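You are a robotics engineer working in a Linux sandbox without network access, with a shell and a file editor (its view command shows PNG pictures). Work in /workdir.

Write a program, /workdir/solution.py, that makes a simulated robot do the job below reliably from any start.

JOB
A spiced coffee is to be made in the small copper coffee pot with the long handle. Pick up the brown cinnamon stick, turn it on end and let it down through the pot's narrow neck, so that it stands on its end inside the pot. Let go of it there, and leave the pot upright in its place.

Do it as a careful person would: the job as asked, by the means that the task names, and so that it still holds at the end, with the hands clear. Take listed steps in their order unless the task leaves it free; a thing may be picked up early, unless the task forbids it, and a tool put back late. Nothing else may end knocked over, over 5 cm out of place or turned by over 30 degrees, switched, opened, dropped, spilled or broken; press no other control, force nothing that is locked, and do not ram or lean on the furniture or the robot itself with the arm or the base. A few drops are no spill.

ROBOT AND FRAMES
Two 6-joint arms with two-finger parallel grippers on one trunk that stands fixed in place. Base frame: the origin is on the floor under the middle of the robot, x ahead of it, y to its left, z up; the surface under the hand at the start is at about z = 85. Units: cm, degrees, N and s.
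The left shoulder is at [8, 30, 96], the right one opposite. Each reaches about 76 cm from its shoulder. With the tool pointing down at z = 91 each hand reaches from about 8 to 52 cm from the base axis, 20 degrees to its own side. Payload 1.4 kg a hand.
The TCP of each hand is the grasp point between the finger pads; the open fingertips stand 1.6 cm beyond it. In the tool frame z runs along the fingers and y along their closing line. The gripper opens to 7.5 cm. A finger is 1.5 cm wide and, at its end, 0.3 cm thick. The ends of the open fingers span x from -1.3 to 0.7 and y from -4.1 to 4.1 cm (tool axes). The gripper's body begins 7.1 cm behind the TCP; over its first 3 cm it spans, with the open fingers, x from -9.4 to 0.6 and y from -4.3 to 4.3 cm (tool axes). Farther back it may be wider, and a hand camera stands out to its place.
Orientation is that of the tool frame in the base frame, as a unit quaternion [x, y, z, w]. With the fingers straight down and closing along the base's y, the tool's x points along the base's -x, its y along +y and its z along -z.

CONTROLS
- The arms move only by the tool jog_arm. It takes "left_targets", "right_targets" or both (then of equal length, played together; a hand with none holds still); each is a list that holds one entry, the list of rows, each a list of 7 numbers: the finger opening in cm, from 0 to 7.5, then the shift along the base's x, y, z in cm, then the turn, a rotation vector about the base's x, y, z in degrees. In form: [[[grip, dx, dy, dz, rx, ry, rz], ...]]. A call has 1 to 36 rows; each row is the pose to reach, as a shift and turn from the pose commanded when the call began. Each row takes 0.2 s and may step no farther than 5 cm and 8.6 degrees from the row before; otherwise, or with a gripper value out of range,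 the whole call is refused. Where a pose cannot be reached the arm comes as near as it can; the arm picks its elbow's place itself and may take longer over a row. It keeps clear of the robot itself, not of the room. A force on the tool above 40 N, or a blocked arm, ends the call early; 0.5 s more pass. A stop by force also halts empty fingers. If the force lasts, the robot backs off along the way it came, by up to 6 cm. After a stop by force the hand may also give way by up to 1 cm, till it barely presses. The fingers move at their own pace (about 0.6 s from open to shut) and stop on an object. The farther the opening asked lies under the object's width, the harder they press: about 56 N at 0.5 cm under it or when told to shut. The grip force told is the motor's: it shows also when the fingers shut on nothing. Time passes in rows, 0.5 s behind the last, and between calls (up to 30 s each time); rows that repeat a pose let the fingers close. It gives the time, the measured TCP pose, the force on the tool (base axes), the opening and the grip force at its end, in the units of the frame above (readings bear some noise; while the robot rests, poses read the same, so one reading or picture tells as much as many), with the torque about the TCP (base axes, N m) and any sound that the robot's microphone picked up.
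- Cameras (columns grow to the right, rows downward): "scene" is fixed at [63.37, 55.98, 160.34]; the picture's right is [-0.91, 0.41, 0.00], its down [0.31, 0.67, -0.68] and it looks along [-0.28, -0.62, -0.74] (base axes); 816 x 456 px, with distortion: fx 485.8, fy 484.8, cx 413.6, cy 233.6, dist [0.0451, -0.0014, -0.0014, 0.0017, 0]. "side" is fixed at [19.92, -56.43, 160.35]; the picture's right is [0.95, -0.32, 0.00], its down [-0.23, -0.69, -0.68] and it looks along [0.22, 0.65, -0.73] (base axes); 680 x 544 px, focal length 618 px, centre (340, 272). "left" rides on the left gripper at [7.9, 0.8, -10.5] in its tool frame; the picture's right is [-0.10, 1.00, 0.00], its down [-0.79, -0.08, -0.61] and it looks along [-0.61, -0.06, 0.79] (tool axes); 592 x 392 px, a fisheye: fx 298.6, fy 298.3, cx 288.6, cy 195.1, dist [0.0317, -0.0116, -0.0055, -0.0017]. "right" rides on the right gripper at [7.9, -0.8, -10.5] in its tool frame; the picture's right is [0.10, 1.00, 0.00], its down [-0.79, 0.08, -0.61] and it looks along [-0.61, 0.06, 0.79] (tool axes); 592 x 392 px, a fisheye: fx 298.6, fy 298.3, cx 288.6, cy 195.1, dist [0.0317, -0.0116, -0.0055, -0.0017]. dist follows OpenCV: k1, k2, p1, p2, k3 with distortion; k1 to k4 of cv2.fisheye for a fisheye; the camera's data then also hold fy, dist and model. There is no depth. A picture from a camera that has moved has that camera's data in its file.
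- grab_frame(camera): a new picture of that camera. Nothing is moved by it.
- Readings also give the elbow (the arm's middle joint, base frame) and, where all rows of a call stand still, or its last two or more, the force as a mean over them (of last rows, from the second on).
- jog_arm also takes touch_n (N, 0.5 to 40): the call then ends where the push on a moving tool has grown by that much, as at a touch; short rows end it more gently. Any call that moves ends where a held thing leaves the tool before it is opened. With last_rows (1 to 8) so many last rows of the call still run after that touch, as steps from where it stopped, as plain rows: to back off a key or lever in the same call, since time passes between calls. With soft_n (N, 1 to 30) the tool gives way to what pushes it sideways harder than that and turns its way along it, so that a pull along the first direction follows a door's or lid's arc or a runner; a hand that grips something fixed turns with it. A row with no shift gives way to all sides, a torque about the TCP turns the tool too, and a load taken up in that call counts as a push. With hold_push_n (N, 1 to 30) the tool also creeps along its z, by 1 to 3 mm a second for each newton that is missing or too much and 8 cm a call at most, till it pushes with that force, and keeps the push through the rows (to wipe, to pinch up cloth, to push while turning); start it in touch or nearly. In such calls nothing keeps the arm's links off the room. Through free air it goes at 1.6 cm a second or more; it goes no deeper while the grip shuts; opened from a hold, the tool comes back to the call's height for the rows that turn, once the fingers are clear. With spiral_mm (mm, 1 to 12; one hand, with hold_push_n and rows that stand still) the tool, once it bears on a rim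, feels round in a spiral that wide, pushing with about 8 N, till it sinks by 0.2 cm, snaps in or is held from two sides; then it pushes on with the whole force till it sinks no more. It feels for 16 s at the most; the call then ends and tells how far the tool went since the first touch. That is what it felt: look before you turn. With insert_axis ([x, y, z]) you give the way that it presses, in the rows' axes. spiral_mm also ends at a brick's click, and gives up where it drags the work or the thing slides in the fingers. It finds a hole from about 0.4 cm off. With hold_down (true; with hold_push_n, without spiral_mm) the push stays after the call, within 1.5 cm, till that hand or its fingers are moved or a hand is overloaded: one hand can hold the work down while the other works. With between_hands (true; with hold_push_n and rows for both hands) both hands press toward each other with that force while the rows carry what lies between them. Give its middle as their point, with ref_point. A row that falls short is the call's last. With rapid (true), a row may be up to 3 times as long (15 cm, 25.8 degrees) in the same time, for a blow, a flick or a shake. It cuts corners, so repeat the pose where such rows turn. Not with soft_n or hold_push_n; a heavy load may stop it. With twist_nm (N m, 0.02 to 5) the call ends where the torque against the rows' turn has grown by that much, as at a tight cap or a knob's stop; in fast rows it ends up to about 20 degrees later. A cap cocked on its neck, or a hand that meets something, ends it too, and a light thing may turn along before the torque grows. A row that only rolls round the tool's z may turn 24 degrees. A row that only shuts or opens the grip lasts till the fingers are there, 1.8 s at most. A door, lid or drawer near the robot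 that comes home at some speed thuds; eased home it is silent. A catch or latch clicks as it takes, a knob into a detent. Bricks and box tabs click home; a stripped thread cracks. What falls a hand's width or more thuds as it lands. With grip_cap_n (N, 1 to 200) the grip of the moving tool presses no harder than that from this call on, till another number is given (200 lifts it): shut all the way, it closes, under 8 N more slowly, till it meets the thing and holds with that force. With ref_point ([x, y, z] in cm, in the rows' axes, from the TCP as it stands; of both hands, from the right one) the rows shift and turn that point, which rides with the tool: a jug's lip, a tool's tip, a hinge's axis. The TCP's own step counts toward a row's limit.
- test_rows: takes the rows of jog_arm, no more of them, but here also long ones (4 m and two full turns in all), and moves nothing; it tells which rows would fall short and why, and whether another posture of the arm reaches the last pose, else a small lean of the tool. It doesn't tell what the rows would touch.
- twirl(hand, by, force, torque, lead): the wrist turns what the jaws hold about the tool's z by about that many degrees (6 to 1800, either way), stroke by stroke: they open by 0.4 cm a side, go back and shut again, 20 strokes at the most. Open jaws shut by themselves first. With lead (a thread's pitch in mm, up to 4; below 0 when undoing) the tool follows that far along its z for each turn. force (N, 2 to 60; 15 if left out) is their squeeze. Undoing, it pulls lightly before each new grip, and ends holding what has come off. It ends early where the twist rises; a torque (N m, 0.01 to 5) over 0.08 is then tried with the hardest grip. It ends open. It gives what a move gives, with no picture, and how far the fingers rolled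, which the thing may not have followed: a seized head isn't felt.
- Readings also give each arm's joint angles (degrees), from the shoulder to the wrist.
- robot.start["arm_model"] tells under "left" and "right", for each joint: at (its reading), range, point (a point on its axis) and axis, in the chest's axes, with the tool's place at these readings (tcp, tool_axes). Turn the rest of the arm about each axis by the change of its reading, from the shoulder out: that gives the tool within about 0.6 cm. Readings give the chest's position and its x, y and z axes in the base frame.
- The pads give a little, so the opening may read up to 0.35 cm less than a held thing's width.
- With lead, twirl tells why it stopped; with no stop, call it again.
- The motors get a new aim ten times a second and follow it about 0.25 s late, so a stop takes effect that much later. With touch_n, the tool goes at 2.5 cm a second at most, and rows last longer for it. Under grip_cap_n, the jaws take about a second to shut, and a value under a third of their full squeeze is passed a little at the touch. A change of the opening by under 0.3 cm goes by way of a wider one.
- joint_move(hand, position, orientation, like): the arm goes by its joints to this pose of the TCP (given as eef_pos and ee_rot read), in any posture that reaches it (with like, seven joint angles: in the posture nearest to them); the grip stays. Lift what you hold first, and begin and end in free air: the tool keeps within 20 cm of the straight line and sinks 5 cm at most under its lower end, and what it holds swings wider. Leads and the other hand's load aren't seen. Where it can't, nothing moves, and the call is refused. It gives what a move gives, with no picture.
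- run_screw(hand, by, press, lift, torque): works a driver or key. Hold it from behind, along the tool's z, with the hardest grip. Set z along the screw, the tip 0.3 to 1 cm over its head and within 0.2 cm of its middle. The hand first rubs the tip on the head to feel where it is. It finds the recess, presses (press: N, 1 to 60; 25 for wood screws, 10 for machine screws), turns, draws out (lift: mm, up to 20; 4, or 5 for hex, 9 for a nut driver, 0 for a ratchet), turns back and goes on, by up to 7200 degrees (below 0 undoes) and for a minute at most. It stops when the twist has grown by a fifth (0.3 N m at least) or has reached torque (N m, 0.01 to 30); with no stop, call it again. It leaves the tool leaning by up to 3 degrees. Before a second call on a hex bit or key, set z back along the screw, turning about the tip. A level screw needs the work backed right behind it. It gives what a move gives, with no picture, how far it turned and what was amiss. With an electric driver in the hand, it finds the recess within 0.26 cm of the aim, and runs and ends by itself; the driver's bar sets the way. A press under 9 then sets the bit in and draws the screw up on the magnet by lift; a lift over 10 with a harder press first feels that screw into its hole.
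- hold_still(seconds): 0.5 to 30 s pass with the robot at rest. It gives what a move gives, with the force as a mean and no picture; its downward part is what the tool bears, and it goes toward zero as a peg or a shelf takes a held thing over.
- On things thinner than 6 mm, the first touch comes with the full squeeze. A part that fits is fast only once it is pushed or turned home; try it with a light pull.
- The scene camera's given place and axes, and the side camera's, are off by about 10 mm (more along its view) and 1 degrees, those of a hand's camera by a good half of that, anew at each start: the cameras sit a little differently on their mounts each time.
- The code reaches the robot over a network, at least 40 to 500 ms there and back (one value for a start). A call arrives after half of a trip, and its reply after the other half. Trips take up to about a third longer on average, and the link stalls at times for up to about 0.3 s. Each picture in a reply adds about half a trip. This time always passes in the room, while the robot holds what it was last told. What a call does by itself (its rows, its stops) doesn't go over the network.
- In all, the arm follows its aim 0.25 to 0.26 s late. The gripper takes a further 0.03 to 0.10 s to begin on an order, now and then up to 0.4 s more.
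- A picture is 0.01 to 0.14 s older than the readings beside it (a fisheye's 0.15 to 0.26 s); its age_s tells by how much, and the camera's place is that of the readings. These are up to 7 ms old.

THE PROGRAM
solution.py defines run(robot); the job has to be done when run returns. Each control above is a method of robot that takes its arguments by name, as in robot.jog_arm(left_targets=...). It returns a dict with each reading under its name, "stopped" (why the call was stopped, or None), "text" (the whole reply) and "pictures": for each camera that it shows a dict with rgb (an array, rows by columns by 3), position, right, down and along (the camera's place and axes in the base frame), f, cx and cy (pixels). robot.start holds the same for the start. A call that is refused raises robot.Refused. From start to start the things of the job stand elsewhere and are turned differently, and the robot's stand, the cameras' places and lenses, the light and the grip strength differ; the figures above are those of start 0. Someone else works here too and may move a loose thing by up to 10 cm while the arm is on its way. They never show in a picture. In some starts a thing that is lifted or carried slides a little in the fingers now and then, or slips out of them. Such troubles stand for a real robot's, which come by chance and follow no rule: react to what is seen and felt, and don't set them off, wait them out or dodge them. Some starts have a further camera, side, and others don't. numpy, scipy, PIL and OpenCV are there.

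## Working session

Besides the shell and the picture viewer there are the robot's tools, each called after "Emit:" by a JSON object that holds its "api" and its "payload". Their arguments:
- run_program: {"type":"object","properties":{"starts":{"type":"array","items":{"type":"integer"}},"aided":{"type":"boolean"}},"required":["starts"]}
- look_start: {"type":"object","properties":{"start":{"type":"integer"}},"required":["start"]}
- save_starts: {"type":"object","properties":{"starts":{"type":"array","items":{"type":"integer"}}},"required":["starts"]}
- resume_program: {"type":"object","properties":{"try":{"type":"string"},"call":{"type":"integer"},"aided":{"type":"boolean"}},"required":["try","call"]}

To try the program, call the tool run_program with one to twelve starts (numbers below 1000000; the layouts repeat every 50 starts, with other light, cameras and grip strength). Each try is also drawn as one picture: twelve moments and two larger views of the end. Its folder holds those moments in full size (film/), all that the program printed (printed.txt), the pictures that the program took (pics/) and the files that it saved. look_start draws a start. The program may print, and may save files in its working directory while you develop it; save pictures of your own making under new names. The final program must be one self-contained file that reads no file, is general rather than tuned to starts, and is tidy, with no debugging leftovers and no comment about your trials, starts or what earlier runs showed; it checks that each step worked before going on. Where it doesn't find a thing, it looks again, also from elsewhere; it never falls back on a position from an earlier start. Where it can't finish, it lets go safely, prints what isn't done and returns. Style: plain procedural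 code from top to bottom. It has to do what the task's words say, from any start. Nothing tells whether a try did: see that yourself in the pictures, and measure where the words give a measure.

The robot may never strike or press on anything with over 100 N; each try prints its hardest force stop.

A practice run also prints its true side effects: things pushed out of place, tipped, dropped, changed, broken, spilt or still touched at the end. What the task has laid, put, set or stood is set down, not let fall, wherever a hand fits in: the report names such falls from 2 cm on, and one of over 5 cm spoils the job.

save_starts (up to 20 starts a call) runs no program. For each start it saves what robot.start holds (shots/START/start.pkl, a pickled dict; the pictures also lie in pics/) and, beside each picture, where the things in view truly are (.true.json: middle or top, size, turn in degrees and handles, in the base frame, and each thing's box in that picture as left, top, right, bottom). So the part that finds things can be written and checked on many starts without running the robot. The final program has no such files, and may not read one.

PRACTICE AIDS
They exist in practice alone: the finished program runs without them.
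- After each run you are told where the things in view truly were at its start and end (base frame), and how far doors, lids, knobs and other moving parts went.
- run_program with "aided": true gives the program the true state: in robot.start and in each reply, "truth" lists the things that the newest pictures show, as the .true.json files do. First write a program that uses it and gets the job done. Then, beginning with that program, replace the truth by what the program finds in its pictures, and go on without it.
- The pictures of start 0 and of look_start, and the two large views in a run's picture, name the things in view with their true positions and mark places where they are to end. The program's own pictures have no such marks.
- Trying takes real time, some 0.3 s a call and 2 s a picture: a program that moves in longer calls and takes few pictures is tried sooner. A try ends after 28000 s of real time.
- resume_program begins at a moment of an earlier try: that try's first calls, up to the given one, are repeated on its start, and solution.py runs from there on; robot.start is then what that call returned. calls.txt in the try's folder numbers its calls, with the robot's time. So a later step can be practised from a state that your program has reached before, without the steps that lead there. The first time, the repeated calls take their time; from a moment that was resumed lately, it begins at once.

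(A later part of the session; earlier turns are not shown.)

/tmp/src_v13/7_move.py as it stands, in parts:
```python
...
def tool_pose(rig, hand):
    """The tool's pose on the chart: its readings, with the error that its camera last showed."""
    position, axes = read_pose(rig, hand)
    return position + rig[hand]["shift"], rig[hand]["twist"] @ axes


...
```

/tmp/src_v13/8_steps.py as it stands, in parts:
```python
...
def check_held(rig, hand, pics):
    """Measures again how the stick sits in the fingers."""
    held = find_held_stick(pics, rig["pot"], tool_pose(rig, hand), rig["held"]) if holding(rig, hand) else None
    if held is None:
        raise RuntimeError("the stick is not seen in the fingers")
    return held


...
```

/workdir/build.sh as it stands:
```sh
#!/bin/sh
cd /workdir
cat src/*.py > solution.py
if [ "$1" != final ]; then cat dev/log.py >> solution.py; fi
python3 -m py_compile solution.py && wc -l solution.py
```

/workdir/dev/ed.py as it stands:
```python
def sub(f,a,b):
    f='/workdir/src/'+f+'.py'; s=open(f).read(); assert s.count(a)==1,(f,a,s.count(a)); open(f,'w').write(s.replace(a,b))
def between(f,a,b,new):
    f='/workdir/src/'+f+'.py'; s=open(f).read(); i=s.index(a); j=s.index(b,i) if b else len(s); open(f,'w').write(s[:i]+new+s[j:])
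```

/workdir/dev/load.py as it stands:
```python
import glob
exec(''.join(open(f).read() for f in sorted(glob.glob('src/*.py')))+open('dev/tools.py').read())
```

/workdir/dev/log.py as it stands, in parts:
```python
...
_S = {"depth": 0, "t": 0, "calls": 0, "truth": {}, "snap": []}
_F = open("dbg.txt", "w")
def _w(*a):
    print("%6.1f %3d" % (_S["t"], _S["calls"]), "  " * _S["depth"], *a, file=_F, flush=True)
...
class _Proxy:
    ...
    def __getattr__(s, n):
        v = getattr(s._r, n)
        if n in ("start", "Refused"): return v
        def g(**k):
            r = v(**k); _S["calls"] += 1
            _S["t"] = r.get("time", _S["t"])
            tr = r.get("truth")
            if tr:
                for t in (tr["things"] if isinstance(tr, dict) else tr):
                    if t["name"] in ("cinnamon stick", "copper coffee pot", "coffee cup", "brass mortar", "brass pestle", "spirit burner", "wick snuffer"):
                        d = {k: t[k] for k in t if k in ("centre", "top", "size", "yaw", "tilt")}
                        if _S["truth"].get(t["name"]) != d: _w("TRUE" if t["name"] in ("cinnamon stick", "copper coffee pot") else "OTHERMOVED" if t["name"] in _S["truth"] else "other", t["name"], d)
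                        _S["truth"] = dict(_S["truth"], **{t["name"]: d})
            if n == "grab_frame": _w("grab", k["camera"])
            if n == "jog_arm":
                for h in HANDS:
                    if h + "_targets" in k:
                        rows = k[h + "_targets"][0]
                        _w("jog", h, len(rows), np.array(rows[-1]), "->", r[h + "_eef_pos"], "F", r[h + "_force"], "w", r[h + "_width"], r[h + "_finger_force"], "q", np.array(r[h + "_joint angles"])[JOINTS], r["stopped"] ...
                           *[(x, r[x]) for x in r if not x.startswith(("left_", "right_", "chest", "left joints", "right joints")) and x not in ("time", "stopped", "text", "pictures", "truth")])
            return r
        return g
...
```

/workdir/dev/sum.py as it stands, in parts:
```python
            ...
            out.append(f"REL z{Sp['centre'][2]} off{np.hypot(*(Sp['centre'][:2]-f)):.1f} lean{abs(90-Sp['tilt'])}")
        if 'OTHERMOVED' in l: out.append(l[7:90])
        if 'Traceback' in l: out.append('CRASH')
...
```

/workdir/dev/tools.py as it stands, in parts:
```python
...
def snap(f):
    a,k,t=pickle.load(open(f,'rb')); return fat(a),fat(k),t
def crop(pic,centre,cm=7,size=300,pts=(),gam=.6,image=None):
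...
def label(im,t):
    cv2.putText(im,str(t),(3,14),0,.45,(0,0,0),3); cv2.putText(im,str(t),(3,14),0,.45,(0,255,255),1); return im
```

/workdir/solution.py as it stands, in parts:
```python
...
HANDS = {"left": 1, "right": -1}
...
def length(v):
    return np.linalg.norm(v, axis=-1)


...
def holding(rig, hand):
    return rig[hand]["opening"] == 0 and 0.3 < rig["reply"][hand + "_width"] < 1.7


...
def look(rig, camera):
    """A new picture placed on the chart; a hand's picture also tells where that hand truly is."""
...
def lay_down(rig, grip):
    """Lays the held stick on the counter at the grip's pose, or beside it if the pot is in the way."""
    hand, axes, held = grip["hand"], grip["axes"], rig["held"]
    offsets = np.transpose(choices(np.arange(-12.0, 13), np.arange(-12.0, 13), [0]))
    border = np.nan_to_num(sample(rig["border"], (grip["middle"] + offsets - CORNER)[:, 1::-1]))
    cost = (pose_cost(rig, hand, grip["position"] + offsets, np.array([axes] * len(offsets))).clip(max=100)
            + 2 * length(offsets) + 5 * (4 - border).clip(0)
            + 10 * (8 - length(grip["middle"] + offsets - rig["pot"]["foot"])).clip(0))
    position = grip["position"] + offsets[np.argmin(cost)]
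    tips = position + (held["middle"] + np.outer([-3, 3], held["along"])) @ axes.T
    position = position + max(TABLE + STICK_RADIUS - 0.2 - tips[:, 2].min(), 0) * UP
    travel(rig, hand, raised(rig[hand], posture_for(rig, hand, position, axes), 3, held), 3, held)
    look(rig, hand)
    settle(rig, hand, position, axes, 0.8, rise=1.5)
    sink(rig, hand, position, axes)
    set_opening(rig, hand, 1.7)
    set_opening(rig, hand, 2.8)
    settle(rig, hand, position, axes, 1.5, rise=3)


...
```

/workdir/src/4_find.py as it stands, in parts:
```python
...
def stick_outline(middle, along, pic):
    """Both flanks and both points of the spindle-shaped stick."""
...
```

View /workdir/pics/a.png

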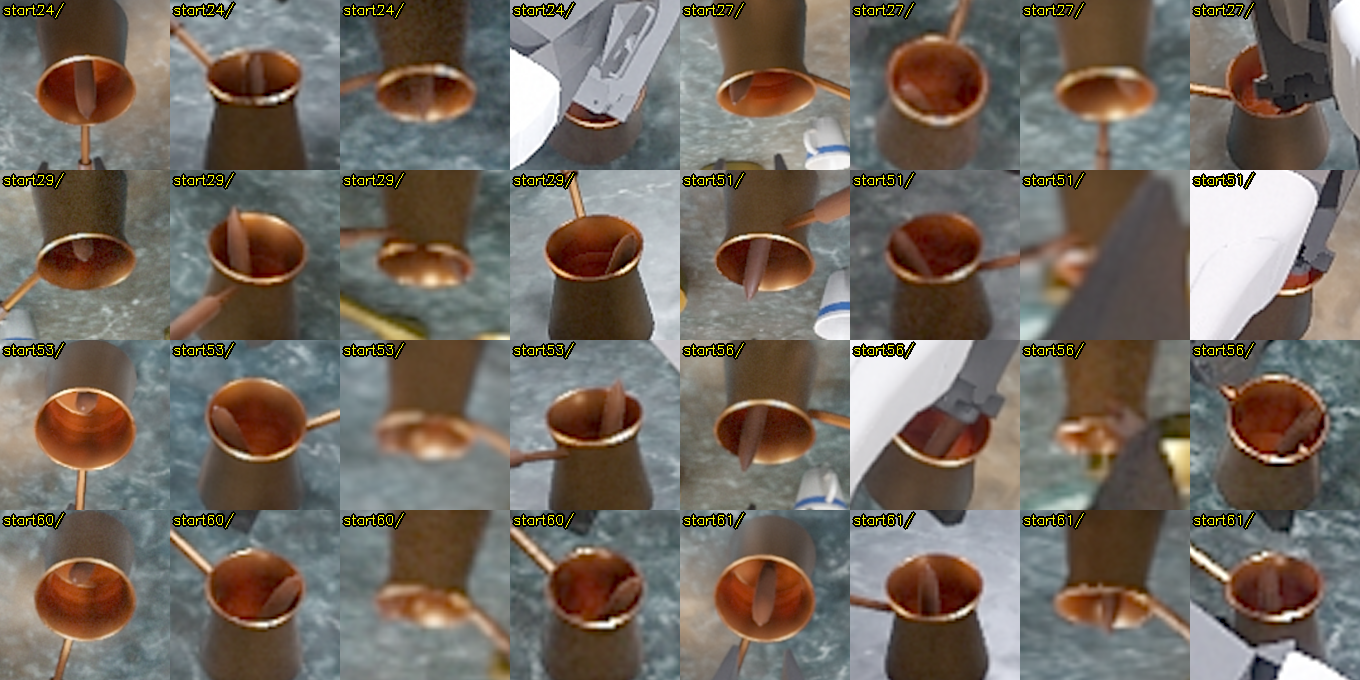

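```bash
cd /workdir && for s in 52 53 54 60 71 50; do echo == $s; grep -v "lag\|grab\|place_on\|other" runs/014_start$s/dbg.txt | awk '/> stand_in_pot/{p=1} p' | awk '/> sink/{p=1} /> overlook/{if(p)exit} p' | cut -c8-215 | sed "s/'size': [^]]*],//; s/  */ /g"; done
```

```text
== 52
100 > sink left [ 46.35 -14.89 92. ] z[ 0.56 -0.63 -0.53]y[0.74 0.67 0. ] [4.94 0. 4.46] 
101 TRUE cinnamon stick {'centre': [46.4, -15.6, 89.6], 'yaw': 121.0, 'tilt': 89}
101 jog left 9 [ 0. -0.04 0.04 -1.25 0.93 0.8 -0. ] -> [45.15, -15.68, 93.7] F [0.8, 0.2, 2.4] w 1.01 53.8 q [49.5 35.9 86.6 -3.3 90.6 0.6] 
102 TRUE cinnamon stick {'centre': [46.4, -15.6, 89.4], 'yaw': 123.0, 'tilt': 89}
102 jog left 4 [ 0. -0.01 0.01 -0.2 0.15 0.13 0. ] -> [45.12, -15.69, 93.49] F [-0.2, 1.9, 1.0] w 1.01 53.0 q [49.6 36.1 86.7 -3.2 90.6 0.6] 
102 < sink -0.06
103 TRUE cinnamon stick {'centre': [47.2, -16.3, 89.2], 'yaw': 141.0, 'tilt': 74}
103 TRUE copper coffee pot {'centre': [50.3, -18.7, 90.4], 'yaw': -40.0, 'tilt': 0}
103 jog left 5 [1.9 0. 0. 0. 0. 0. 0. ] -> [45.2, -15.72, 93.62] F [-1.5, 2.8, 1.4] w 1.87 0.1 q [49.5 36.1 86.6 -3.5 90.5 0.6] 
103 > settle left [ 46.35 -14.88 96. ] z[ 0.56 -0.63 -0.53]y[0.74 0.67 0. ] 1 
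104 TRUE cinnamon stick {'centre': [47.2, -16.3, 89.2], 'yaw': 140.0, 'tilt': 73}
104 jog left 13 [1.9 0.03 0.07 3.98 0.36 0.17 0.08] -> [45.03, -15.47, 95.11] F [0.3, -0.1, -1.7] w 1.87 0.1 q [49.5 35.5 81.8 4.7 90.6 0.6] 
105 jog left 9 [ 1.9 0.15 -0.11 2.44 -1.81 -1.61 -0. ] -> [45.21, -15.58, 97.6] F [0.6, -1.8, -1.2] w 1.87 0.0 q [49.4 33.8 80.4 5.7 90.5 0.5] 
105 < settle 0.05
== 53
104 > sink right [ 47.16 -13.59 92.04] z[ 0.73 0.46 -0.5 ]y[-0.53 0.85 0. ] [ 5.06 -0.02 4.42] 
105 TRUE cinnamon stick {'centre': [48.0, -12.8, 89.4], 'yaw': 33.0, 'tilt': 92}
105 jog right 10 [ 0. -0.11 -0.04 -1.35 -0.58 1.74 0. ] -> [47.21, -13.28, 92.11] F [-2.2, -0.2, 1.1] w 0.98 54.3 q [ 18.4 7.1 131.2 -17.9 78. -7.7] 
105 < sink 0.01
106 TRUE cinnamon stick {'centre': [46.9, -13.4, 89.2], 'yaw': 30.0, 'tilt': 110}
106 jog right 5 [1.9 0. 0. 0. 0. 0. 0. ] -> [47.26, -13.25, 92.21] F [-0.6, -1.0, 0.8] w 1.88 0.0 q [ 18.4 7.1 131.2 -18.1 78. -7.7] 
106 > settle right [ 47.16 -13.6 96.04] z[ 0.73 0.46 -0.5 ]y[-0.53 0.85 0. ] 1 
107 TRUE cinnamon stick {'centre': [46.9, -13.4, 89.2], 'yaw': 29.0, 'tilt': 110}
107 TRUE copper coffee pot {'centre': [52.5, -11.0, 90.4], 'yaw': 24.0, 'tilt': 0}
107 jog right 13 [ 1.9 -0.03 -0.01 3.96 -0.43 0.68 0.35] -> [46.98, -13.37, 94.84] F [-0.3, -0.1, -3.6] w 1.88 0.1 q [ 18.4 3.9 125.7 -6.8 78. -8.1] 
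107 < settle 1.39
== 54
100 > sink right [ 58.06 -18.72 91.91] z[ 0.67 -0.54 -0.5 ]y[0.62 0.78 0. ] [ 5.06 -0.02 4.15] 
101 TRUE cinnamon stick {'centre': [58.7, -19.4, 89.4], 'yaw': -42.0, 'tilt': 89}
101 jog right 8 [ 0. -0.09 -0.04 -1.11 -0.51 1.17 0. ] -> [57.88, -18.82, 91.6] F [-3.7, -1.9, 1.9] w 0.98 46.8 q [ 23.2 35.8 85.2 20.1 137.1 42.5] 
101 < sink -0.04
102 TRUE cinnamon stick {'centre': [59.4, -19.4, 89.2], 'yaw': -16.0, 'tilt': 73}
102 TRUE copper coffee pot {'centre': [60.2, -24.0, 90.4], 'yaw': -71.0, 'tilt': 0}
102 jog right 5 [1.9 0. 0. 0. 0. 0. 0. ] -> [58.02, -18.76, 91.83] F [-3.9, -2.1, 0.1] w 1.88 0.1 q [ 23.2 35.8 84.8 20.2 137.3 42.6] 
102 > settle right [ 58.05 -18.72 95.91] z[ 0.67 -0.54 -0.5 ]y[0.62 0.78 0. ] 1 
103 jog right 12 [ 1.9 -0.04 0.06 3.75 -0.1 0.59 0.08] -> [57.68, -18.85, 93.73] F [0.2, -0.2, -2.6] w 1.88 0.1 q [ 23.3 35.7 79.4 28.6 137.3 42.6] 
104 jog right 8 [ 1.9 0.23 0.08 1.9 1.06 -2.07 -0.01] -> [58.01, -18.73, 95.63] F [1.7, 1.1, -2.3] w 1.88 0.1 q [ 23.3 34.3 78. 29.3 137.3 42.6] 
104 < settle 0.11
== 60
104 > sink right [ 49.26 -23.05 91.83] z[ 0.85 0.14 -0.5 ]y[-0.16 0.99 0. ] [ 4.96 -0.03 4.18] 
105 TRUE cinnamon stick {'centre': [50.5, -22.7, 89.6], 'yaw': -179.0, 'tilt': 91}
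105 jog right 10 [ 0. -0.12 -0.02 -1.34 -0.29 1.8 0. ] -> [49.44, -22.73, 92.16] F [-0.6, -0.1, 2.1] w 0.99 53.2 q [ 9.2 5.7 133.6 -20.4 89.1 0. ] 
106 jog right 4 [ 0. -0.02 -0. -0.2 -0.04 0.27 -0. ] -> [49.46, -22.74, 92.13] F [-2.1, 0.1, 1.6] w 0.99 53.7 q [ 9.1 5.8 133.6 -20.5 89.1 0. ] 
107 TRUE cinnamon stick {'centre': [50.6, -22.7, 89.5], 'yaw': 173.0, 'tilt': 91}
107 jog right 4 [ 0. -0.02 -0. -0.2 -0.04 0.27 0. ] -> [49.52, -22.8, 92.07] F [-3.0, -0.8, 2.2] w 0.99 52.8 q [ 9. 5.9 133.6 -20.6 88.9 -0.2] 
107 < sink 0.06
108 TRUE cinnamon stick {'centre': [49.3, -23.2, 89.2], 'yaw': -152.0, 'tilt': 109}
108 TRUE copper coffee pot {'centre': [55.3, -23.1, 90.4], 'yaw': -3.0, 'tilt': 0}
108 jog right 5 [1.9 0. 0. 0. 0. 0. 0. ] -> [49.64, -22.75, 92.09] F [-2.2, -0.3, 1.7] w 1.89 0.1 q [ 9.1 6.1 133.6 -21.1 89.1 -0.2] 
108 > settle right [ 49.25 -23.05 95.83] z[ 0.85 0.14 -0.5 ]y[-0.16 0.99 0. ] 1 
109 TRUE cinnamon stick {'centre': [49.2, -23.2, 89.2], 'yaw': -154.0, 'tilt': 110}
109 TRUE copper coffee pot {'centre': [55.1, -23.1, 90.4], 'yaw': -3.0, 'tilt': 0}
109 jog right 13 [ 1.9 -0.14 0.02 3.95 0.08 1.15 -0.13] -> [48.97, -22.88, 94.37] F [0.5, 0.0, -2.9] w 1.89 0.1 q [ 9. 2.4 128.5 -8.9 89. 0. ] 
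110 jog right 7 [ 1.9 0.4 0.14 1.62 0.4 -2.24 -0.01] -> [49.33, -22.73, 95.87] F [-0.2, -0.6, -2.1] w 1.89 0.1 q [ 9.2 1.2 127.3 -8. 89.1 0. ] 
110 < settle 0.23
== 71
 99 > sink left [63.07 -7.09 92. ] z[ 0.73 -0.47 -0.5 ]y[0.54 0.84 0. ] [5.11 0.03 4.26] 
100 TRUE cinnamon stick {'centre': [64.0, -7.9, 90.4], 'yaw': 129.0, 'tilt': 91}
100 jog left 11 [ 0. -0.01 0.01 -1.61 0.79 1.15 -0. ] -> [62.45, -8.12, 94.86] F [-0.3, 0.9, 0.6] w 0.99 57.7 q [34.4 52.9 58. 3.6 91.3 -0.6] 
101 TRUE cinnamon stick {'centre': [64.0, -7.9, 90.3], 'yaw': 130.0, 'tilt': 91}
101 jog left 7 [ 0. -0.02 0.01 -0.88 0.43 0.63 0. ] -> [62.47, -8.15, 94.68] F [-1.7, 2.7, 1.5] w 0.99 57.8 q [34.4 53.1 58. 3.4 91.3 -0.6] 
102 TRUE cinnamon stick {'centre': [63.9, -7.9, 89.4], 'yaw': 47.0, 'tilt': 90}
102 jog left 6 [ 0. -0.02 0.01 -0.7 0.34 0.5 -0. ] -> [62.4, -8.14, 93.81] F [-7.2, 5.1, 0.3] w 0.99 57.6 q [34.4 53.7 58.3 3.3 91.3 -0.6] 
102 < sink -0.19
103 TRUE cinnamon stick {'centre': [64.0, -7.7, 89.4], 'yaw': 64.0, 'tilt': 91}
103 TRUE copper coffee pot {'centre': [62.0, -3.0, 90.4], 'yaw': 111.0, 'tilt': 0}
103 jog left 5 [1.9 0. 0. 0. 0. 0. 0. ] -> [62.5, -8.2, 94.02] F [-6.4, 4.7, -0.5] w 1.87 0.1 q [34.4 53.7 58.1 3. 91.3 -0.6] 
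103 > settle left [63.06 -7.08 96. ] z[ 0.73 -0.47 -0.5 ]y[0.54 0.84 0. ] 1 
104 TRUE cinnamon stick {'centre': [63.0, -7.1, 89.2], 'yaw': 132.0, 'tilt': 107}
104 jog left 13 [1.9 0.05 0.09 3.97 0.54 0.28 0. ] -> [62.47, -8.11, 97.23] F [-6.8, 3.7, -1.1] w 1.87 0.0 q [34.4 53.3 50.7 11.8 91.3 -0.6] 
104 < settle 0.77
== 50
 57 > sink left [50.12 -0.44 91.91] z[ 0.15 -0.86 -0.49]y[0.99 0.17 0. ] [5.03 0.04 4.23] 
 58 TRUE cinnamon stick {'centre': [50.3, -1.8, 89.6], 'yaw': -48.0, 'tilt': 90}
 58 jog left 10 [ 0. -0.09 0.04 -1.51 0.69 1.55 0. ] -> [50.07, -0.93, 92.64] F [-3.9, 2.0, 0.6] w 0.99 53.0 q [ 24. 33.3 90.6 9.5 43.2 -37.5] 
 58 < sink 0.09
 59 TRUE cinnamon stick {'centre': [50.3, -1.8, 89.4], 'yaw': 8.0, 'tilt': 90}
 59 TRUE copper coffee pot {'centre': [48.0, -6.3, 90.4], 'yaw': -116.0, 'tilt': 0}
 59 jog left 5 [1.9 0. 0. 0. 0. 0. 0. ] -> [50.13, -0.94, 92.72] F [-3.6, 0.8, 1.6] w 1.89 0.2 q [ 24. 33.3 90.5 9.4 42.9 -37.4] 
 59 > settle left [50.13 -0.43 95.91] z[ 0.15 -0.86 -0.49]y[0.99 0.17 0. ] 1 
 60 TRUE cinnamon stick {'centre': [50.3, -1.8, 89.4], 'yaw': 18.0, 'tilt': 90}
 60 jog left 13 [ 1.9 -0.05 0.02 3.83 0.14 0.01 0.18] -> [49.87, -0.77, 94.82] F [-1.3, 0.1, -2.0] w 1.89 0.0 q [ 24. 32.1 86.4 16.7 43.1 -37.4] 
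 61 jog left 7 [ 1.9 0.16 -0.12 1.78 -0.81 -1.76 0.04] -> [50.0, -0.89, 96.46] F [0.6, 1.4, -2.7] w 1.89 0.2 q [ 24.1 30.7 85.4 17.4 43.5 -37.4] 
 61 < settle 0.11
```

```bash
cd /workdir && for n in 001 002 003 004 005 006 007; do python3 dev/sum.py $n 2>/dev/null | grep "POT" | cut -c1-200; done; ls runs | tr '\n' ' '
python3 - <<'E'
exec(open('dev/ed.py').read())
sub('8_steps','''3, held), 3, held)
    look(rig, hand)
''','''3, held), 3, held)
    look(rig, hand)
    if not holding(rig, hand):
        raise RuntimeError("the stick has left the fingers")
''')
s=open('dev/log.py').read()
s=s.replace('''            r = v(**k); _S["calls"] += 1
''','''            if n == "jog_arm" and _INJECT.get("drop") is not None:
                for h in HANDS:
                    rows = k.get(h + "_targets", [[]])[0]
                    if len(rows) > 14 and rows[0][0] == 0 and length(np.array(rows[-1][1:4])) > 6:
                        _INJECT["drop"] -= 1
                        if _INJECT["drop"] < 0:
                            _INJECT["drop"] = None; i = int(_rng.integers(3, len(rows) - 7))
                            for row in rows[i:i + _INJECT["rows"]]: row[0] = _INJECT["open"]
                            _w("INJECT drop at row", i, "of", len(rows))
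            r = v(**k); _S["calls"] += 1
''').replace('''        if n in ("start", "Refused"): return v
''','''        if n == "start" and _INJECT.get("noside"): return dict(v, pictures={c: p for c, p in v["pictures"].items() if c != "side"})
        if n in ("start", "Refused"): return v
''').replace('_F = open(','_rng = np.random.default_rng()\n_INJECT = {}\n_F = open(')
open('dev/log.py','w').write(s)
s=open('dev/sum.py').read()
s=s.replace("if 'OTHERMOVED' in l","if 'OTHERMOVED' in l or 'INJECT' in l")
open('dev/sum.py','w').write(s)
E
./build.sh; echo '_INJECT.update(noside=True, drop=int(_rng.integers(0,2)), rows=3, open=2.0)' >> solution.py
```

```text
003_start0 004_start6 005_start6 006_start51 006_start54 006_start58 006_start61 006_start68 006_start71 006_start73 006_start76 007_start0 008_start1 008_start2 008_start3 008_start4 008_start5 008_start6 009_start1 010_start10 010_start11 010_start12 010_start21 010_start23 010_start25 011_start13 011_start14 011_start15 011_start16 011_start17 011_start7 011_start8 011_start9 012_start18 012_start19 012_start20 012_start22 012_start7 012_start8 013_start20 013_start24 013_start26 013_start27 013_start28 013_start29 013_start5 014_start50 014_start51 014_start52 014_start53 014_start54 014_start56 014_start60 014_start61 014_start62 014_start71 014_start73 014_start78 1246 solution.py
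```

Emit:
{"api": "run_program", "payload": {"starts": [100,124,126,127,115,129], "aided": true}}

```text
start 100: the program ran to its end; ended at 456 s after 192 calls; force stops 0; side effects: none; picture: runs/015_start100/film.png
truly, at the start (base frame, cm): cinnamon stick middle [55.9, 21.4, 85.6], turned -71.0 degrees; copper coffee pot middle [48.0, -6.4, 90.4], turned -116.0 degrees; brass mortar middle [72.0, 30.0, 89.6], turned -180.0 degrees; coffee cup middle [69.2, -17.0, 87.5], turned -180.0 degrees; wick snuffer middle [71.5, -45.1, 86.2], turned 10.0 degrees; spirit burner middle [73.2, -37.0, 89.7], turned -90.0 degrees; brass pestle middle [74.7, 11.0, 86.7], turned -90.0 degrees; nut cracker middle [73.0, 55.0, 88.4], turned -90.0 degrees; cutlery chest second drawer middle [62.4, 13.3, 56.2], slid to 0.0 (shut 0.0, open 35.9)
truly, at the end (base frame, cm): cinnamon stick middle [52.9, -5.9, 89.2], turned 48.0 degrees; copper coffee pot middle [50.8, -11.8, 90.4], turned -108.0 degrees
truly, parts that move: cutlery chest second drawer slides from 0 (shut) to 359 (open) mm: 0 at the start, 0 to 0 on the way, 0 at the end; cutlery chest top drawer slides from 0 (shut) to 359 (open) mm: 0 at the start, 0 to 0 on the way, 0 at the end; crockery cupboard left drawer slides from 0 (shut) to 359 (open) mm: 0 at the start, 0 to 0 on the way, 0 at the end; cracker lever turns from -80 (shut) to 0 (open) degrees: -80 at the start, -80 to -80 on the way, -80 at the end; left balance pan turns from -9 (shut) to 9 (open) degrees: 0 at the start, 0 to 0 on the way, 0 at the end
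Trouble: the stick is not seen in the fingers
Trouble: things are no longer where they were
The cinnamon stick stands in the pot.

start 124: the program ran to its end; ended at 1530 s after 700 calls; force stops 0; side effects: none; picture: runs/015_start124/film.png
truly, at the start (base frame, cm): cinnamon stick middle [54.7, 14.3, 85.6], turned 103.0 degrees; copper coffee pot middle [47.1, -9.5, 90.4], turned -47.0 degrees; brass mortar middle [67.0, 30.0, 89.6], turned -180.0 degrees; coffee cup middle [64.2, -17.0, 87.5], turned -180.0 degrees; spirit burner middle [68.2, -37.0, 89.7], turned -90.0 degrees; wick snuffer middle [66.5, -45.1, 86.2], turned 10.0 degrees; brass pestle middle [69.7, 11.0, 86.7], turned -90.0 degrees; nut cracker middle [68.0, 55.0, 88.4], turned -90.0 degrees; brass weight middle [80.0, 19.0, 86.3], turned -90.0 degrees; garlic clove middle [83.0, 33.1, 86.1], turned 180.0 degrees; brass weight middle [80.0, 13.5, 86.7], turned -90.0 degrees; saucer middle [83.0, 35.0, 85.8], turned -180.0 degrees; garlic clove middle [83.0, 34.9, 86.1], turned 180.0 degrees; garlic clove middle [83.0, 36.7, 86.1], turned 180.0 degrees
truly, at the end (base frame, cm): cinnamon stick middle [47.2, 11.2, 85.5], turned 98.0 degrees; copper coffee pot middle [47.1, -9.5, 90.4], turned -47.0 degrees; brass mortar middle [67.0, 30.0, 89.6], turned -180.0 degrees; coffee cup middle [64.2, -17.0, 87.5], turned -180.0 degrees; wick snuffer middle [66.5, -45.1, 86.2], turned 10.0 degrees; spirit burner middle [68.2, -37.0, 89.7], turned -90.0 degrees
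truly, parts that move: cracker lever turns from -80 (shut) to 0 (open) degrees: -80 at the start, -80 to -80 on the way, -80 at the end; right balance pan turns from -9 (shut) to 9 (open) degrees: 0 at the start, 0 to 0 on the way, 0 at the end; left balance pan turns from -9 (shut) to 9 (open) degrees: 0 at the start, 0 to 0 on the way, 0 at the end; balance beam turns from -7 (shut) to 7 (open) degrees: 0 at the start, 0 to 0 on the way, 0 at the end; cutlery chest second drawer slides from 0 (shut) to 359 (open) mm: 0 at the start, 0 to 0 on the way, 0 at the end; press ram slides from 0 (shut) to 93 (open) mm: 0 at the start, 0 to 0 on the way, 0 at the end
Trouble: the stick is not seen in the fingers
Trouble: the stick could not be brought over the pot
Trouble: the stick could not be brought over the pot
Trouble: the stick could not be brought over the pot
Trouble: the stick could not be brought over the pot
Trouble: the stick could not be brought over the pot
Trouble: the stick could not be brought over the pot
Trouble: the stick could not be brought over the pot
Trouble: the stick could not be brought over the pot
Not done: the stick is not seen standing in the pot.

start 126: the program ran to its end; ended at 385 s after 169 calls; force stops 0; side effects: none; picture: runs/015_start126/film.png
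truly, at the start (base frame, cm): cinnamon stick middle [47.9, 1.9, 85.6], turned -76.0 degrees; copper coffee pot middle [38.2, -13.9, 90.4], turned 137.0 degrees; wick snuffer middle [66.5, -40.1, 86.2], turned 10.0 degrees; brass mortar middle [67.0, 35.0, 89.6], turned -180.0 degrees; spirit burner middle [68.2, -32.0, 89.7], turned -90.0 degrees; coffee cup middle [64.2, -12.0, 87.5], turned -180.0 degrees; brass pestle middle [69.7, 16.0, 86.7], turned -90.0 degrees; cutlery chest second drawer middle [57.4, 18.3, 56.2], slid to 0.0 (shut 0.0, open 35.9); brass weight middle [80.0, 24.0, 86.3], turned -90.0 degrees; nut cracker middle [68.0, 60.0, 88.4], turned -90.0 degrees; brass weight middle [80.0, 18.5, 86.7], turned -90.0 degrees; brass weight middle [80.0, 13.0, 87.1], turned -90.0 degrees; garlic clove middle [83.0, 38.1, 86.1], turned 180.0 degrees; saucer middle [83.0, 40.0, 85.8], turned -180.0 degrees; garlic clove middle [83.0, 39.9, 86.1], turned 180.0 degrees
truly, at the end (base frame, cm): cinnamon stick middle [42.6, -18.4, 89.3], turned -44.0 degrees; copper coffee pot middle [38.2, -13.9, 90.4], turned 137.0 degrees; brass mortar middle [67.0, 35.0, 89.6], turned -180.0 degrees; wick snuffer middle [66.5, -40.1, 86.2], turned 10.0 degrees; spirit burner middle [68.2, -32.0, 89.7], turned -90.0 degrees; coffee cup middle [64.2, -12.0, 87.5], turned -180.0 degrees
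truly, parts that move: cutlery chest second drawer slides from 0 (shut) to 359 (open) mm: 0 at the start, 0 to 0 on the way, 0 at the end; left balance pan turns from -9 (shut) to 9 (open) degrees: 0 at the start, 0 to 0 on the way, 0 at the end; right balance pan turns from -9 (shut) to 9 (open) degrees: 0 at the start, 0 to 0 on the way, 0 at the end; press ram slides from 0 (shut) to 93 (open) mm: 0 at the start, 0 to 0 on the way, 0 at the end; balance beam turns from -7 (shut) to 7 (open) degrees: 0 at the start, 0 to 0 on the way, 0 at the end; cracker lever turns from -80 (shut) to 0 (open) degrees: -80 at the start, -80 to -80 on the way, -80 at the end
Trouble: the stick is not seen in the fingers
The cinnamon stick stands in the pot.

start 127: the program ran to its end; ended at 728 s after 327 calls; force stops 0; side effects: none; picture: runs/015_start127/film.png
truly, at the start (base frame, cm): cinnamon stick middle [48.9, 17.8, 85.6], turned 85.0 degrees; copper coffee pot middle [54.1, -5.2, 90.4], turned 46.0 degrees; brass mortar middle [72.0, 30.0, 89.6], turned -180.0 degrees; coffee cup middle [69.2, -17.0, 87.5], turned -180.0 degrees; wick snuffer middle [71.5, -45.1, 86.2], turned 10.0 degrees; spirit burner middle [73.2, -37.0, 89.7], turned -90.0 degrees; brass pestle middle [74.7, 11.0, 86.7], turned -90.0 degrees; nut cracker middle [73.0, 55.0, 88.4], turned -90.0 degrees; cutlery chest second drawer middle [62.4, 13.3, 56.2], slid to 0.0 (shut 0.0, open 35.9)
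truly, at the end (base frame, cm): cinnamon stick middle [51.3, -8.0, 89.3], turned -158.0 degrees; copper coffee pot middle [54.1, -5.2, 90.4], turned 45.0 degrees
truly, parts that move: cutlery chest second drawer slides from 0 (shut) to 359 (open) mm: 0 at the start, 0 to 0 on the way, 0 at the end; crockery cupboard left drawer slides from 0 (shut) to 359 (open) mm: 0 at the start, 0 to 0 on the way, 0 at the end; cutlery chest top drawer slides from 0 (shut) to 359 (open) mm: 0 at the start, 0 to 0 on the way, 0 at the end; cracker lever turns from -80 (shut) to 0 (open) degrees: -80 at the start, -80 to -80 on the way, -80 at the end; right balance pan turns from -9 (shut) to 9 (open) degrees: 0 at the start, 0 to 0 on the way, 0 at the end; balance beam turns from -7 (shut) to 7 (open) degrees: 0 at the start, 0 to 0 on the way, 0 at the end; press ram slides from 0 (shut) to 93 (open) mm: 0 at the start, 0 to 0 on the way, 0 at the end; left balance pan turns from -9 (shut) to 9 (open) degrees: 0 at the start, 0 to 0 on the way, 0 at the end
Trouble: the stick is not seen in the fingers
Trouble: the stick could not be brought over the pot
Trouble: the stick could not be brought over the pot
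The cinnamon stick stands in the pot.

start 115: the program ran to its end; ended at 456 s after 196 calls; force stops 0; side effects: none; picture: runs/015_start115/film.png
truly, at the start (base frame, cm): cinnamon stick middle [44.7, 6.2, 85.6], turned 46.0 degrees; copper coffee pot middle [52.4, -18.2, 90.4], turned -110.0 degrees; wick snuffer middle [71.5, -40.1, 86.2], turned 10.0 degrees; brass mortar middle [72.0, 35.0, 89.6], turned -180.0 degrees; spirit burner middle [73.2, -32.0, 89.7], turned -90.0 degrees; coffee cup middle [69.2, -12.0, 87.5], turned -180.0 degrees; brass pestle middle [74.7, 16.0, 86.7], turned -90.0 degrees; cutlery chest second drawer middle [62.4, 18.3, 56.2], slid to 0.0 (shut 0.0, open 35.9)
truly, at the end (base frame, cm): cinnamon stick middle [53.3, -4.7, 89.2], turned 20.0 degrees; copper coffee pot middle [49.8, -9.8, 90.4], turned -118.0 degrees
truly, parts that move: cutlery chest second drawer slides from 0 (shut) to 359 (open) mm: 0 at the start, 0 to 0 on the way, 0 at the end; cutlery chest top drawer slides from 0 (shut) to 359 (open) mm: 0 at the start, 0 to 0 on the way, 0 at the end; crockery cupboard left drawer slides from 0 (shut) to 359 (open) mm: 0 at the start, 0 to 0 on the way, 0 at the end; press ram slides from 0 (shut) to 93 (open) mm: 0 at the start, 0 to 0 on the way, 0 at the end; right balance pan turns from -9 (shut) to 9 (open) degrees: 0 at the start, 0 to 0 on the way, 0 at the end; balance beam turns from -7 (shut) to 7 (open) degrees: 0 at the start, 0 to 0 on the way, 0 at the end; left balance pan turns from -9 (shut) to 9 (open) degrees: 0 at the start, 0 to 0 on the way, 0 at the end
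Trouble: the stick is not seen in the fingers
Trouble: things are no longer where they were
The cinnamon stick stands in the pot.

start 129: the program ran to its end; ended at 872 s after 302 calls; force stops 0; side effects: none; picture: runs/015_start129/film.png
truly, at the start (base frame, cm): cinnamon stick middle [58.8, 10.8, 85.6], turned -14.0 degrees; copper coffee pot middle [57.2, -1.6, 90.4], turned -89.0 degrees; wick snuffer middle [71.5, -40.1, 86.2], turned 10.0 degrees; brass mortar middle [72.0, 35.0, 89.6], turned -180.0 degrees; spirit burner middle [73.2, -32.0, 89.7], turned -90.0 degrees; coffee cup middle [69.2, -12.0, 87.5], turned -180.0 degrees; brass pestle middle [74.7, 16.0, 86.7], turned -90.0 degrees; cutlery chest second drawer middle [62.4, 18.3, 56.2], slid to 0.0 (shut 0.0, open 35.9)
truly, at the end (base frame, cm): cinnamon stick middle [58.8, 10.8, 85.6], turned -14.0 degrees; copper coffee pot middle [57.2, -1.6, 90.4], turned -89.0 degrees
truly, parts that move: cutlery chest second drawer slides from 0 (shut) to 359 (open) mm: 0 at the start, 0 to 0 on the way, 0 at the end; cutlery chest top drawer slides from 0 (shut) to 359 (open) mm: 0 at the start, 0 to 0 on the way, 0 at the end; balance beam turns from -7 (shut) to 7 (open) degrees: 0 at the start, 0 to 0 on the way, 0 at the end; left balance pan turns from -9 (shut) to 9 (open) degrees: 0 at the start, 0 to 0 on the way, 0 at the end; crockery cupboard left drawer slides from 0 (shut) to 359 (open) mm: 0 at the start, 0 to 0 on the way, 0 at the end; press ram slides from 0 (shut) to 93 (open) mm: 0 at the start, 0 to 0 on the way, 0 at the end
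Trouble: things are no longer where they were
Trouble: things are no longer where they were
Trouble: things are no longer where they were
Trouble: things are no longer where they were
Trouble: things are no longer where they were
Trouble: things are no longer where they were
Trouble: things are no longer where they were
Trouble: things are no longer where they were
Trouble: things are no longer where they were
Trouble: things are no longer where they were
Not done: the stick is not seen standing in the pot.
```

```bash
cd /workdir && python3 dev/sum.py 015 | cut -c1-620; echo; grep -v "lag\|grab\|other\|jog\|travel" runs/015_start129/dbg.txt | sed -n 14,60p | cut -c1-190
```

```text
015_start100 455.7s LEND r[0] s30 c[5] | o |  42        INJECT drop at row 19 of 36 | [47]  stand_in_pot ('the stick is not seen in the fingers') | REL z87.1 off24.0 lean88 | Lrelay r[0, 0] s-8 c[0, 4] | REND r[0] s30 c[3] | [123] POT [ 2.8 -5.4  0. ] tilt 0 | [127]  pick_up ('things are no longer where they were') | REND r[0] s30 c[3] | o | REL z89.5 off0.7 lean4 | o => z89.2 lean6
015_start115 455.8s LEND r[0] s30 c[6] | o |  46      INJECT drop at row 3 of 16 | [48]  stand_in_pot ('the stick is not seen in the fingers') | REL z103.4 off16.9 lean24 | REND r[14] s30 c[15] | [76] POT [-2.6  8.4  0. ] tilt 0 | [79]  pick_up ('things are no longer where they were') | Rrelay r[-28, 0] s-8 c[16, 4] | REND r[0] s30 c[3] | o | REL z89.4 off0.6 lean3 | o => z89.2 lean8
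015_start124 1529.8s LEND r[0] s30 c[3] | o |  39        INJECT drop at row 19 of 36 | [44]  stand_in_pot ('the stick is not seen in the fingers') | REL z86.7 off23.1 lean88 | Lrelay r[0, 0] s0 c[0, 3] | LEND r[0] s30 c[3] | oo | oo | [160]  stand_in_pot ('the stick could not be brought over the pot') | LEND r[0] s30 c[3] | oo | oo | [236]  stand_in_pot ('the stick could not be brought over the pot') | LEND r[0] s30 c[3] | oo | oo | [310]  stand_in_pot ('the stick could not be brought over the pot') | LEND r[0] s30 c[3] | oo | oo | [387]  stand_in_pot ('the stick could not be brought over the pot') | LEND r[0] s3
015_start126 384.7s REND r[0] s30 c[4] | o |  46      INJECT drop at row 5 of 17 | [48]  stand_in_pot ('the stick is not seen in the fingers') | REL z101.1 off11.1 lean42 | Rrelay r[-2, 0] s-8 c[0, 4] | LEND r[0] s30 c[3] | o | REL z89.5 off0.8 lean2 | o => z89.3 lean11
015_start127 728.3s LEND r[0] s30 c[6] | o |  47      INJECT drop at row 5 of 19 | [49]  stand_in_pot ('the stick is not seen in the fingers') | REL z102.9 off13.5 lean23 | Rrelay r[-24, 0] s0 c[16, 4] | REND r[2] s30 c[3] | oo | oo | [164]  stand_in_pot ('the stick could not be brought over the pot') | REND r[2] s30 c[4] | oo | oo | [237]  stand_in_pot ('the stick could not be brought over the pot') | REND r[6] s30 c[4] | oo | oo | REL z89.4 off0.8 lean2 | o => z89.3 lean10
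015_start129 872.1s Lrelay r[10, 0] s-45 c[5, 6] | [29]  pick_up ('things are no longer where they were') | Lrelay r[10, 0] s-45 c[5, 5] | [59]  pick_up ('things are no longer where they were') | Lrelay r[10, 0] s-45 c[5, 6] | [89]  pick_up ('things are no longer where they were') | Lrelay r[10, 0] s-45 c[5, 5] | [119]  pick_up ('things are no longer where they were') | Lrelay r[10, 0] s-45 c[5, 6] | [149]  pick_up ('things are no longer where they were') | Lrelay r[10, 0] s-45 c[5, 5] | [179]  pick_up ('things are no longer where they were') | Lrelay r[10, 0] s-45 c[5, 6] | [209]  pick_up ('things are no longer 

  52.1  25    err left [-0.05  0.01  0.1 ] [-1.07  0.02  0.06] tool ([ 32.06  30.05 112.05],z[ 0.53 -0.38 -0.76]y[ 0.57  0.82 -0.01])
  52.1  25    < find_pot {foot=[57.3   3.51 85.  ] handle=270.00}
  52.1  25  < survey (pic,pic,pic,pic,pic,pic,pic,pic)
  52.1  25  < find_lying_stick {middle=[58.99 10.85 85.6 ] along=[-0.97  0.24  0.  ]}
  52.1  25  > plan_grip  {middle=[58.99 10.85 85.6 ] along=[-0.97  0.24  0.  ]} 
  52.1  25  < plan_grip ({position=[56.41 11.69 86.73] axes=z[ 0.66 -0.29 -0.7 ]y[ 0.24  0.96 -0.17] middle=[58.99 10.85 85.6 ] angle=166.16 roll=10.00 slant=-45.00 shift=2.00 cost=5.08 hand
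  52.1  25  > pick_up  {position=[56.41 11.69 86.73] axes=z[ 0.66 -0.29 -0.7 ]y[ 0.24  0.96 -0.17] middle=[58.99 10.85 85.6 ] angle=166.16 roll=10.00 slant=-45.00 shift=2.00 cost=5.08 hand=l
  71.0  27    < place_on_chart True
  71.0  27    err left [ 0.13  0.4  -0.28] [ 0.1   0.8  -0.44] tool ([ 57.02  12.02 102.  ],z[ 0.81 -0.34 -0.48]y[ 0.29  0.94 -0.17])
  71.0  29    < place_on_chart True
  71.0  29    err right [-0.11 -0.24  0.7 ] [-0.91 -3.73  1.21] tool ([ 32.13 -30.35 112.69],z[ 0.57  0.36 -0.74]y[-0.59  0.81 -0.06])
  71.0  29    < find_pot None
  71.0  29    < find_lying_stick None
  71.0  29    ! pick_up RuntimeError('things are no longer where they were')
  71.0  29  > let_go  
  71.0  29  > survey  ((55,16,105,-16,38),(38,17,106,-22,22),(36,30,103,0,12),(48,3,104,-35,30),(46,32,106,8,30)) 
 131.1  55    err right [-0.07 -0.32  0.7 ] [-0.88 -3.81  1.21] tool ([ 32.33 -30.42 112.72],z[ 0.57  0.36 -0.74]y[-0.59  0.81 -0.06])
 131.1  55    err left [ 0.01 -0.03  0.11] [-1.04 -0.01  0.11] tool ([ 32.23  30.02 112.11],z[ 0.53 -0.37 -0.76]y[ 0.57  0.82 -0.01])
 131.1  55    < find_pot {foot=[57.34  3.49 85.  ] handle=270.00}
 131.1  55  < survey (pic,pic,pic,pic,pic,pic,pic,pic)
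 131.1  55  < find_lying_stick {middle=[59.12 10.81 85.6 ] along=[-0.97  0.24  0.  ]}
 131.1  55  > plan_grip  {middle=[59.12 10.81 85.6 ] along=[-0.97  0.24  0.  ]} 
 131.1  55  < plan_grip ({position=[56.54 11.66 86.73] axes=z[ 0.66 -0.29 -0.7 ]y[ 0.24  0.96 -0.17] middle=[59.12 10.81 85.6 ] angle=166.00 roll=10.00 slant=-45.00 shift=2.00 cost=5.16 hand
 131.1  55  > pick_up  {position=[56.54 11.66 86.73] axes=z[ 0.66 -0.29 -0.7 ]y[ 0.24  0.96 -0.17] middle=[59.12 10.81 85.6 ] angle=166.00 roll=10.00 slant=-45.00 shift=2.00 cost=5.16 hand=l
 160.0  57    < place_on_chart True
 160.0  57    err left [ 0.16  0.37 -0.29] [ 0.01  0.8  -0.41] tool ([ 57.04  12.   101.94],z[ 0.81 -0.34 -0.48]y[ 0.3   0.94 -0.17])
 160.0  59    < place_on_chart True
 160.0  59    err right [-0.06 -0.32  0.74] [-0.94 -3.8   1.03] tool ([ 32.25 -30.41 112.68],z[ 0.57  0.36 -0.74]y[-0.58  0.81 -0.06])
 160.0  59    < find_pot {foot=[57.28  3.48 85.  ] handle=270.00}
 160.0  59    < find_lying_stick None
 160.0  59    ! pick_up RuntimeError('things are no longer where they were')
 160.0  59  > let_go  
 160.0  59  > survey  ((55,16,105,-16,38),(38,17,106,-22,22),(36,30,103,0,12),(60,26,103,-30,40),(31,20,103,-35,15)) 
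 217.8  85    err right [-0.07 -0.28  0.69] [-0.95 -3.84  1.18] tool ([ 32.   -30.34 112.43],z[ 0.56  0.36 -0.74]y[-0.59  0.81 -0.05])
 217.8  85    err left [ 0.01 -0.07  0.11] [-1.1   0.04 -0.04] tool ([ 32.07  29.99 111.89],z[ 0.52 -0.38 -0.77]y[ 0.57  0.82 -0.01])
 217.8  85    < find_pot {foot=[57.33  3.49 85.  ] handle=270.00}
 217.8  85  < survey (pic,pic,pic,pic,pic,pic,pic,pic)
 217.8  85  < find_lying_stick {middle=[59.08 10.81 85.6 ] along=[-0.97  0.24  0.  ]}
 217.8  85  > plan_grip  {middle=[59.08 10.81 85.6 ] along=[-0.97  0.24  0.  ]} 
 217.8  85  < plan_grip ({position=[56.5  11.66 86.73] axes=z[ 0.66 -0.29 -0.7 ]y[ 0.24  0.96 -0.17] middle=[59.08 10.81 85.6 ] angle=165.93 roll=10.00 slant=-45.00 shift=2.00 cost=5.14 hand
 217.8  85  > pick_up  {position=[56.5  11.66 86.73] axes=z[ 0.66 -0.29 -0.7 ]y[ 0.24  0.96 -0.17] middle=[59.08 10.81 85.6 ] angle=165.93 roll=10.00 slant=-45.00 shift=2.00 cost=5.14 hand=l
 247.2  87    < place_on_chart True
 247.2  87    err left [ 0.15  0.36 -0.3 ] [ 0.    0.81 -0.38] tool ([ 57.    11.98 102.  ],z[ 0.81 -0.34 -0.48]y[ 0.29  0.94 -0.17])
 247.2  89    < place_on_chart True
 247.2  89    err right [-0.06 -0.28  0.72] [-0.98 -3.83  1.08] tool ([ 32.   -30.34 112.51],z[ 0.56  0.36 -0.74]y[-0.59  0.81 -0.05])
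 247.2  89    < find_pot {foot=[57.28  3.48 85.  ] handle=270.00}
 247.2  89    < find_lying_stick None
```

```bash
cd /workdir && grep  "find_held_stick\|sight_pot \(T\|F\)\|place_on_chart F" runs/015_start124/dbg.txt | sed -n 1,20p | cut -c1-190; grep  "find_held_stick" runs/015_start127/dbg.txt | cut -c1-190;  cat > dev/t7.py <<'E'
exec(open('dev/load.py').read())
ims=[]
for f in sorted(glob.glob('runs/015_start124/snap_*_check_held.pkl'))[1:5]+sorted(glob.glob('runs/015_start127/snap_*_check_held.pkl'))[2:6]:
    (rig,hand,pics),k,t=snap(f); P,A=tool_pose(rig,hand); h=check_held(rig,hand,pics); p=pics[0]
    o=lambda h: stick_outline(P+A@h['middle'],A@h['along'],p)[0]
    ims.append(label(crop(p,P+A@(h['middle']+2*h['along']),5,340,[o(rig['held']),o(h)]),f[9:26]))
cv2.imwrite('pics/a.png',np.vstack([np.hstack(ims[:4]),np.hstack(ims[4:])]))
E
python3 dev/t7.py
```

```text
  91.2  44    < sight_pot True
 314.5 140    < sight_pot True
 314.5 140      < find_held_stick {middle=[ 1.44 -0.01  2.34] along=[ 0.88 -0.01  0.48]}
 319.2 142      < find_held_stick {middle=[1.08 0.02 1.16] along=[ 0.93  0.02 -0.38]}
 319.2 142    < sight_pot True
 323.1 146    < sight_pot True
 323.1 146      < find_held_stick {middle=[ 1.45 -0.01  2.33] along=[ 0.88 -0.01  0.48]}
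 327.7 148      < find_held_stick {middle=[-0.16 -0.03  1.73] along=[ 0.93  0.01 -0.37]}
 327.7 148    < sight_pot True
 331.5 152    < sight_pot True
 331.5 152      < find_held_stick {middle=[ 1.44 -0.02  2.34] along=[ 0.88 -0.    0.47]}
 335.9 154      < find_held_stick {middle=[ 0.3  -0.01  1.51] along=[ 0.93  0.02 -0.38]}
 335.9 154    < sight_pot True
 339.7 158    < sight_pot True
 339.7 158      < find_held_stick {middle=[ 1.45 -0.02  2.32] along=[ 0.88 -0.01  0.47]}
 344.4 160      < find_held_stick {middle=[ 0.08 -0.02  1.59] along=[ 0.92  0.02 -0.4 ]}
 344.4 160    < sight_pot True
 481.3 216    < sight_pot True
 481.3 216      < find_held_stick {middle=[ 1.41 -0.03  2.29] along=[ 0.87 -0.02  0.49]}
 486.0 218      < find_held_stick {middle=[0.73 0.03 1.33] along=[ 0.95  0.03 -0.31]}
  95.8  47      < find_held_stick {middle=[ 1.55 -0.01  2.25] along=[0.88 0.01 0.48]}
 330.2 144      < find_held_stick {middle=[ 1.54 -0.    2.28] along=[ 0.89 -0.02  0.45]}
 335.6 146      < find_held_stick {middle=[ 1.51 -0.05  1.  ] along=[ 0.93 -0.07 -0.37]}
 339.9 150      < find_held_stick {middle=[1.42 0.01 2.26] along=[ 0.89 -0.03  0.46]}
 345.1 152      < find_held_stick {middle=[ 1.23 -0.06  1.03] along=[ 0.9  -0.09 -0.42]}
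 349.4 156      < find_held_stick {middle=[1.4  0.01 2.26] along=[ 0.89 -0.04  0.45]}
 355.0 158      < find_held_stick {middle=[ 1.41 -0.05  0.92] along=[ 0.89 -0.08 -0.45]}
 359.3 162      < find_held_stick {middle=[1.42 0.   2.24] along=[ 0.89 -0.04  0.45]}
 364.8 164      < find_held_stick {middle=[ 0.98 -0.03  1.17] along=[ 0.91 -0.09 -0.4 ]}
 495.9 217      < find_held_stick {middle=[1.62 0.01 2.37] along=[ 0.89 -0.02  0.45]}
 501.5 219      < find_held_stick {middle=[ 1.01 -0.01  1.1 ] along=[ 0.89 -0.03 -0.45]}
 505.8 223      < find_held_stick {middle=[1.54 0.   2.35] along=[ 0.89 -0.03  0.46]}
 511.2 225      < find_held_stick {middle=[ 1.43 -0.05  0.79] along=[ 0.86 -0.09 -0.5 ]}
 515.5 229      < find_held_stick {middle=[1.55 0.01 2.34] along=[ 0.89 -0.04  0.46]}
 520.8 231      < find_held_stick {middle=[ 1.59 -0.15  0.93] along=[ 0.91 -0.12 -0.41]}
 525.2 235      < find_held_stick {middle=[1.51 0.   2.32] along=[ 0.89 -0.04  0.46]}
 530.6 237      < find_held_stick {middle=[ 1.52 -0.08  0.7 ] along=[ 0.85 -0.09 -0.52]}
 659.6 291      < find_held_stick {middle=[ 1.52 -0.01  2.36] along=[ 0.88 -0.03  0.47]}
 665.0 293      < find_held_stick {middle=[ 1.25 -0.04  1.08] along=[ 0.93 -0.05 -0.37]}
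 669.3 297      < find_held_stick {middle=[ 1.41 -0.01  2.34] along=[ 0.88 -0.05  0.47]}
 674.7 299      < find_held_stick {middle=[ 1.2  -0.09  1.07] along=[ 0.89 -0.11 -0.44]}
 679.1 303      < find_held_stick {middle=[ 1.43 -0.02  2.37] along=[ 0.88 -0.05  0.47]}
 684.5 305      < find_held_stick {middle=[ 1.46 -0.08  0.92] along=[ 0.9  -0.06 -0.44]}
 688.9 309      < find_held_stick {middle=[ 1.44 -0.02  2.37] along=[ 0.88 -0.05  0.47]}
 694.2 311      < find_held_stick {middle=[ 1.81 -0.16  0.93] along=[ 0.92 -0.1  -0.37]}
```

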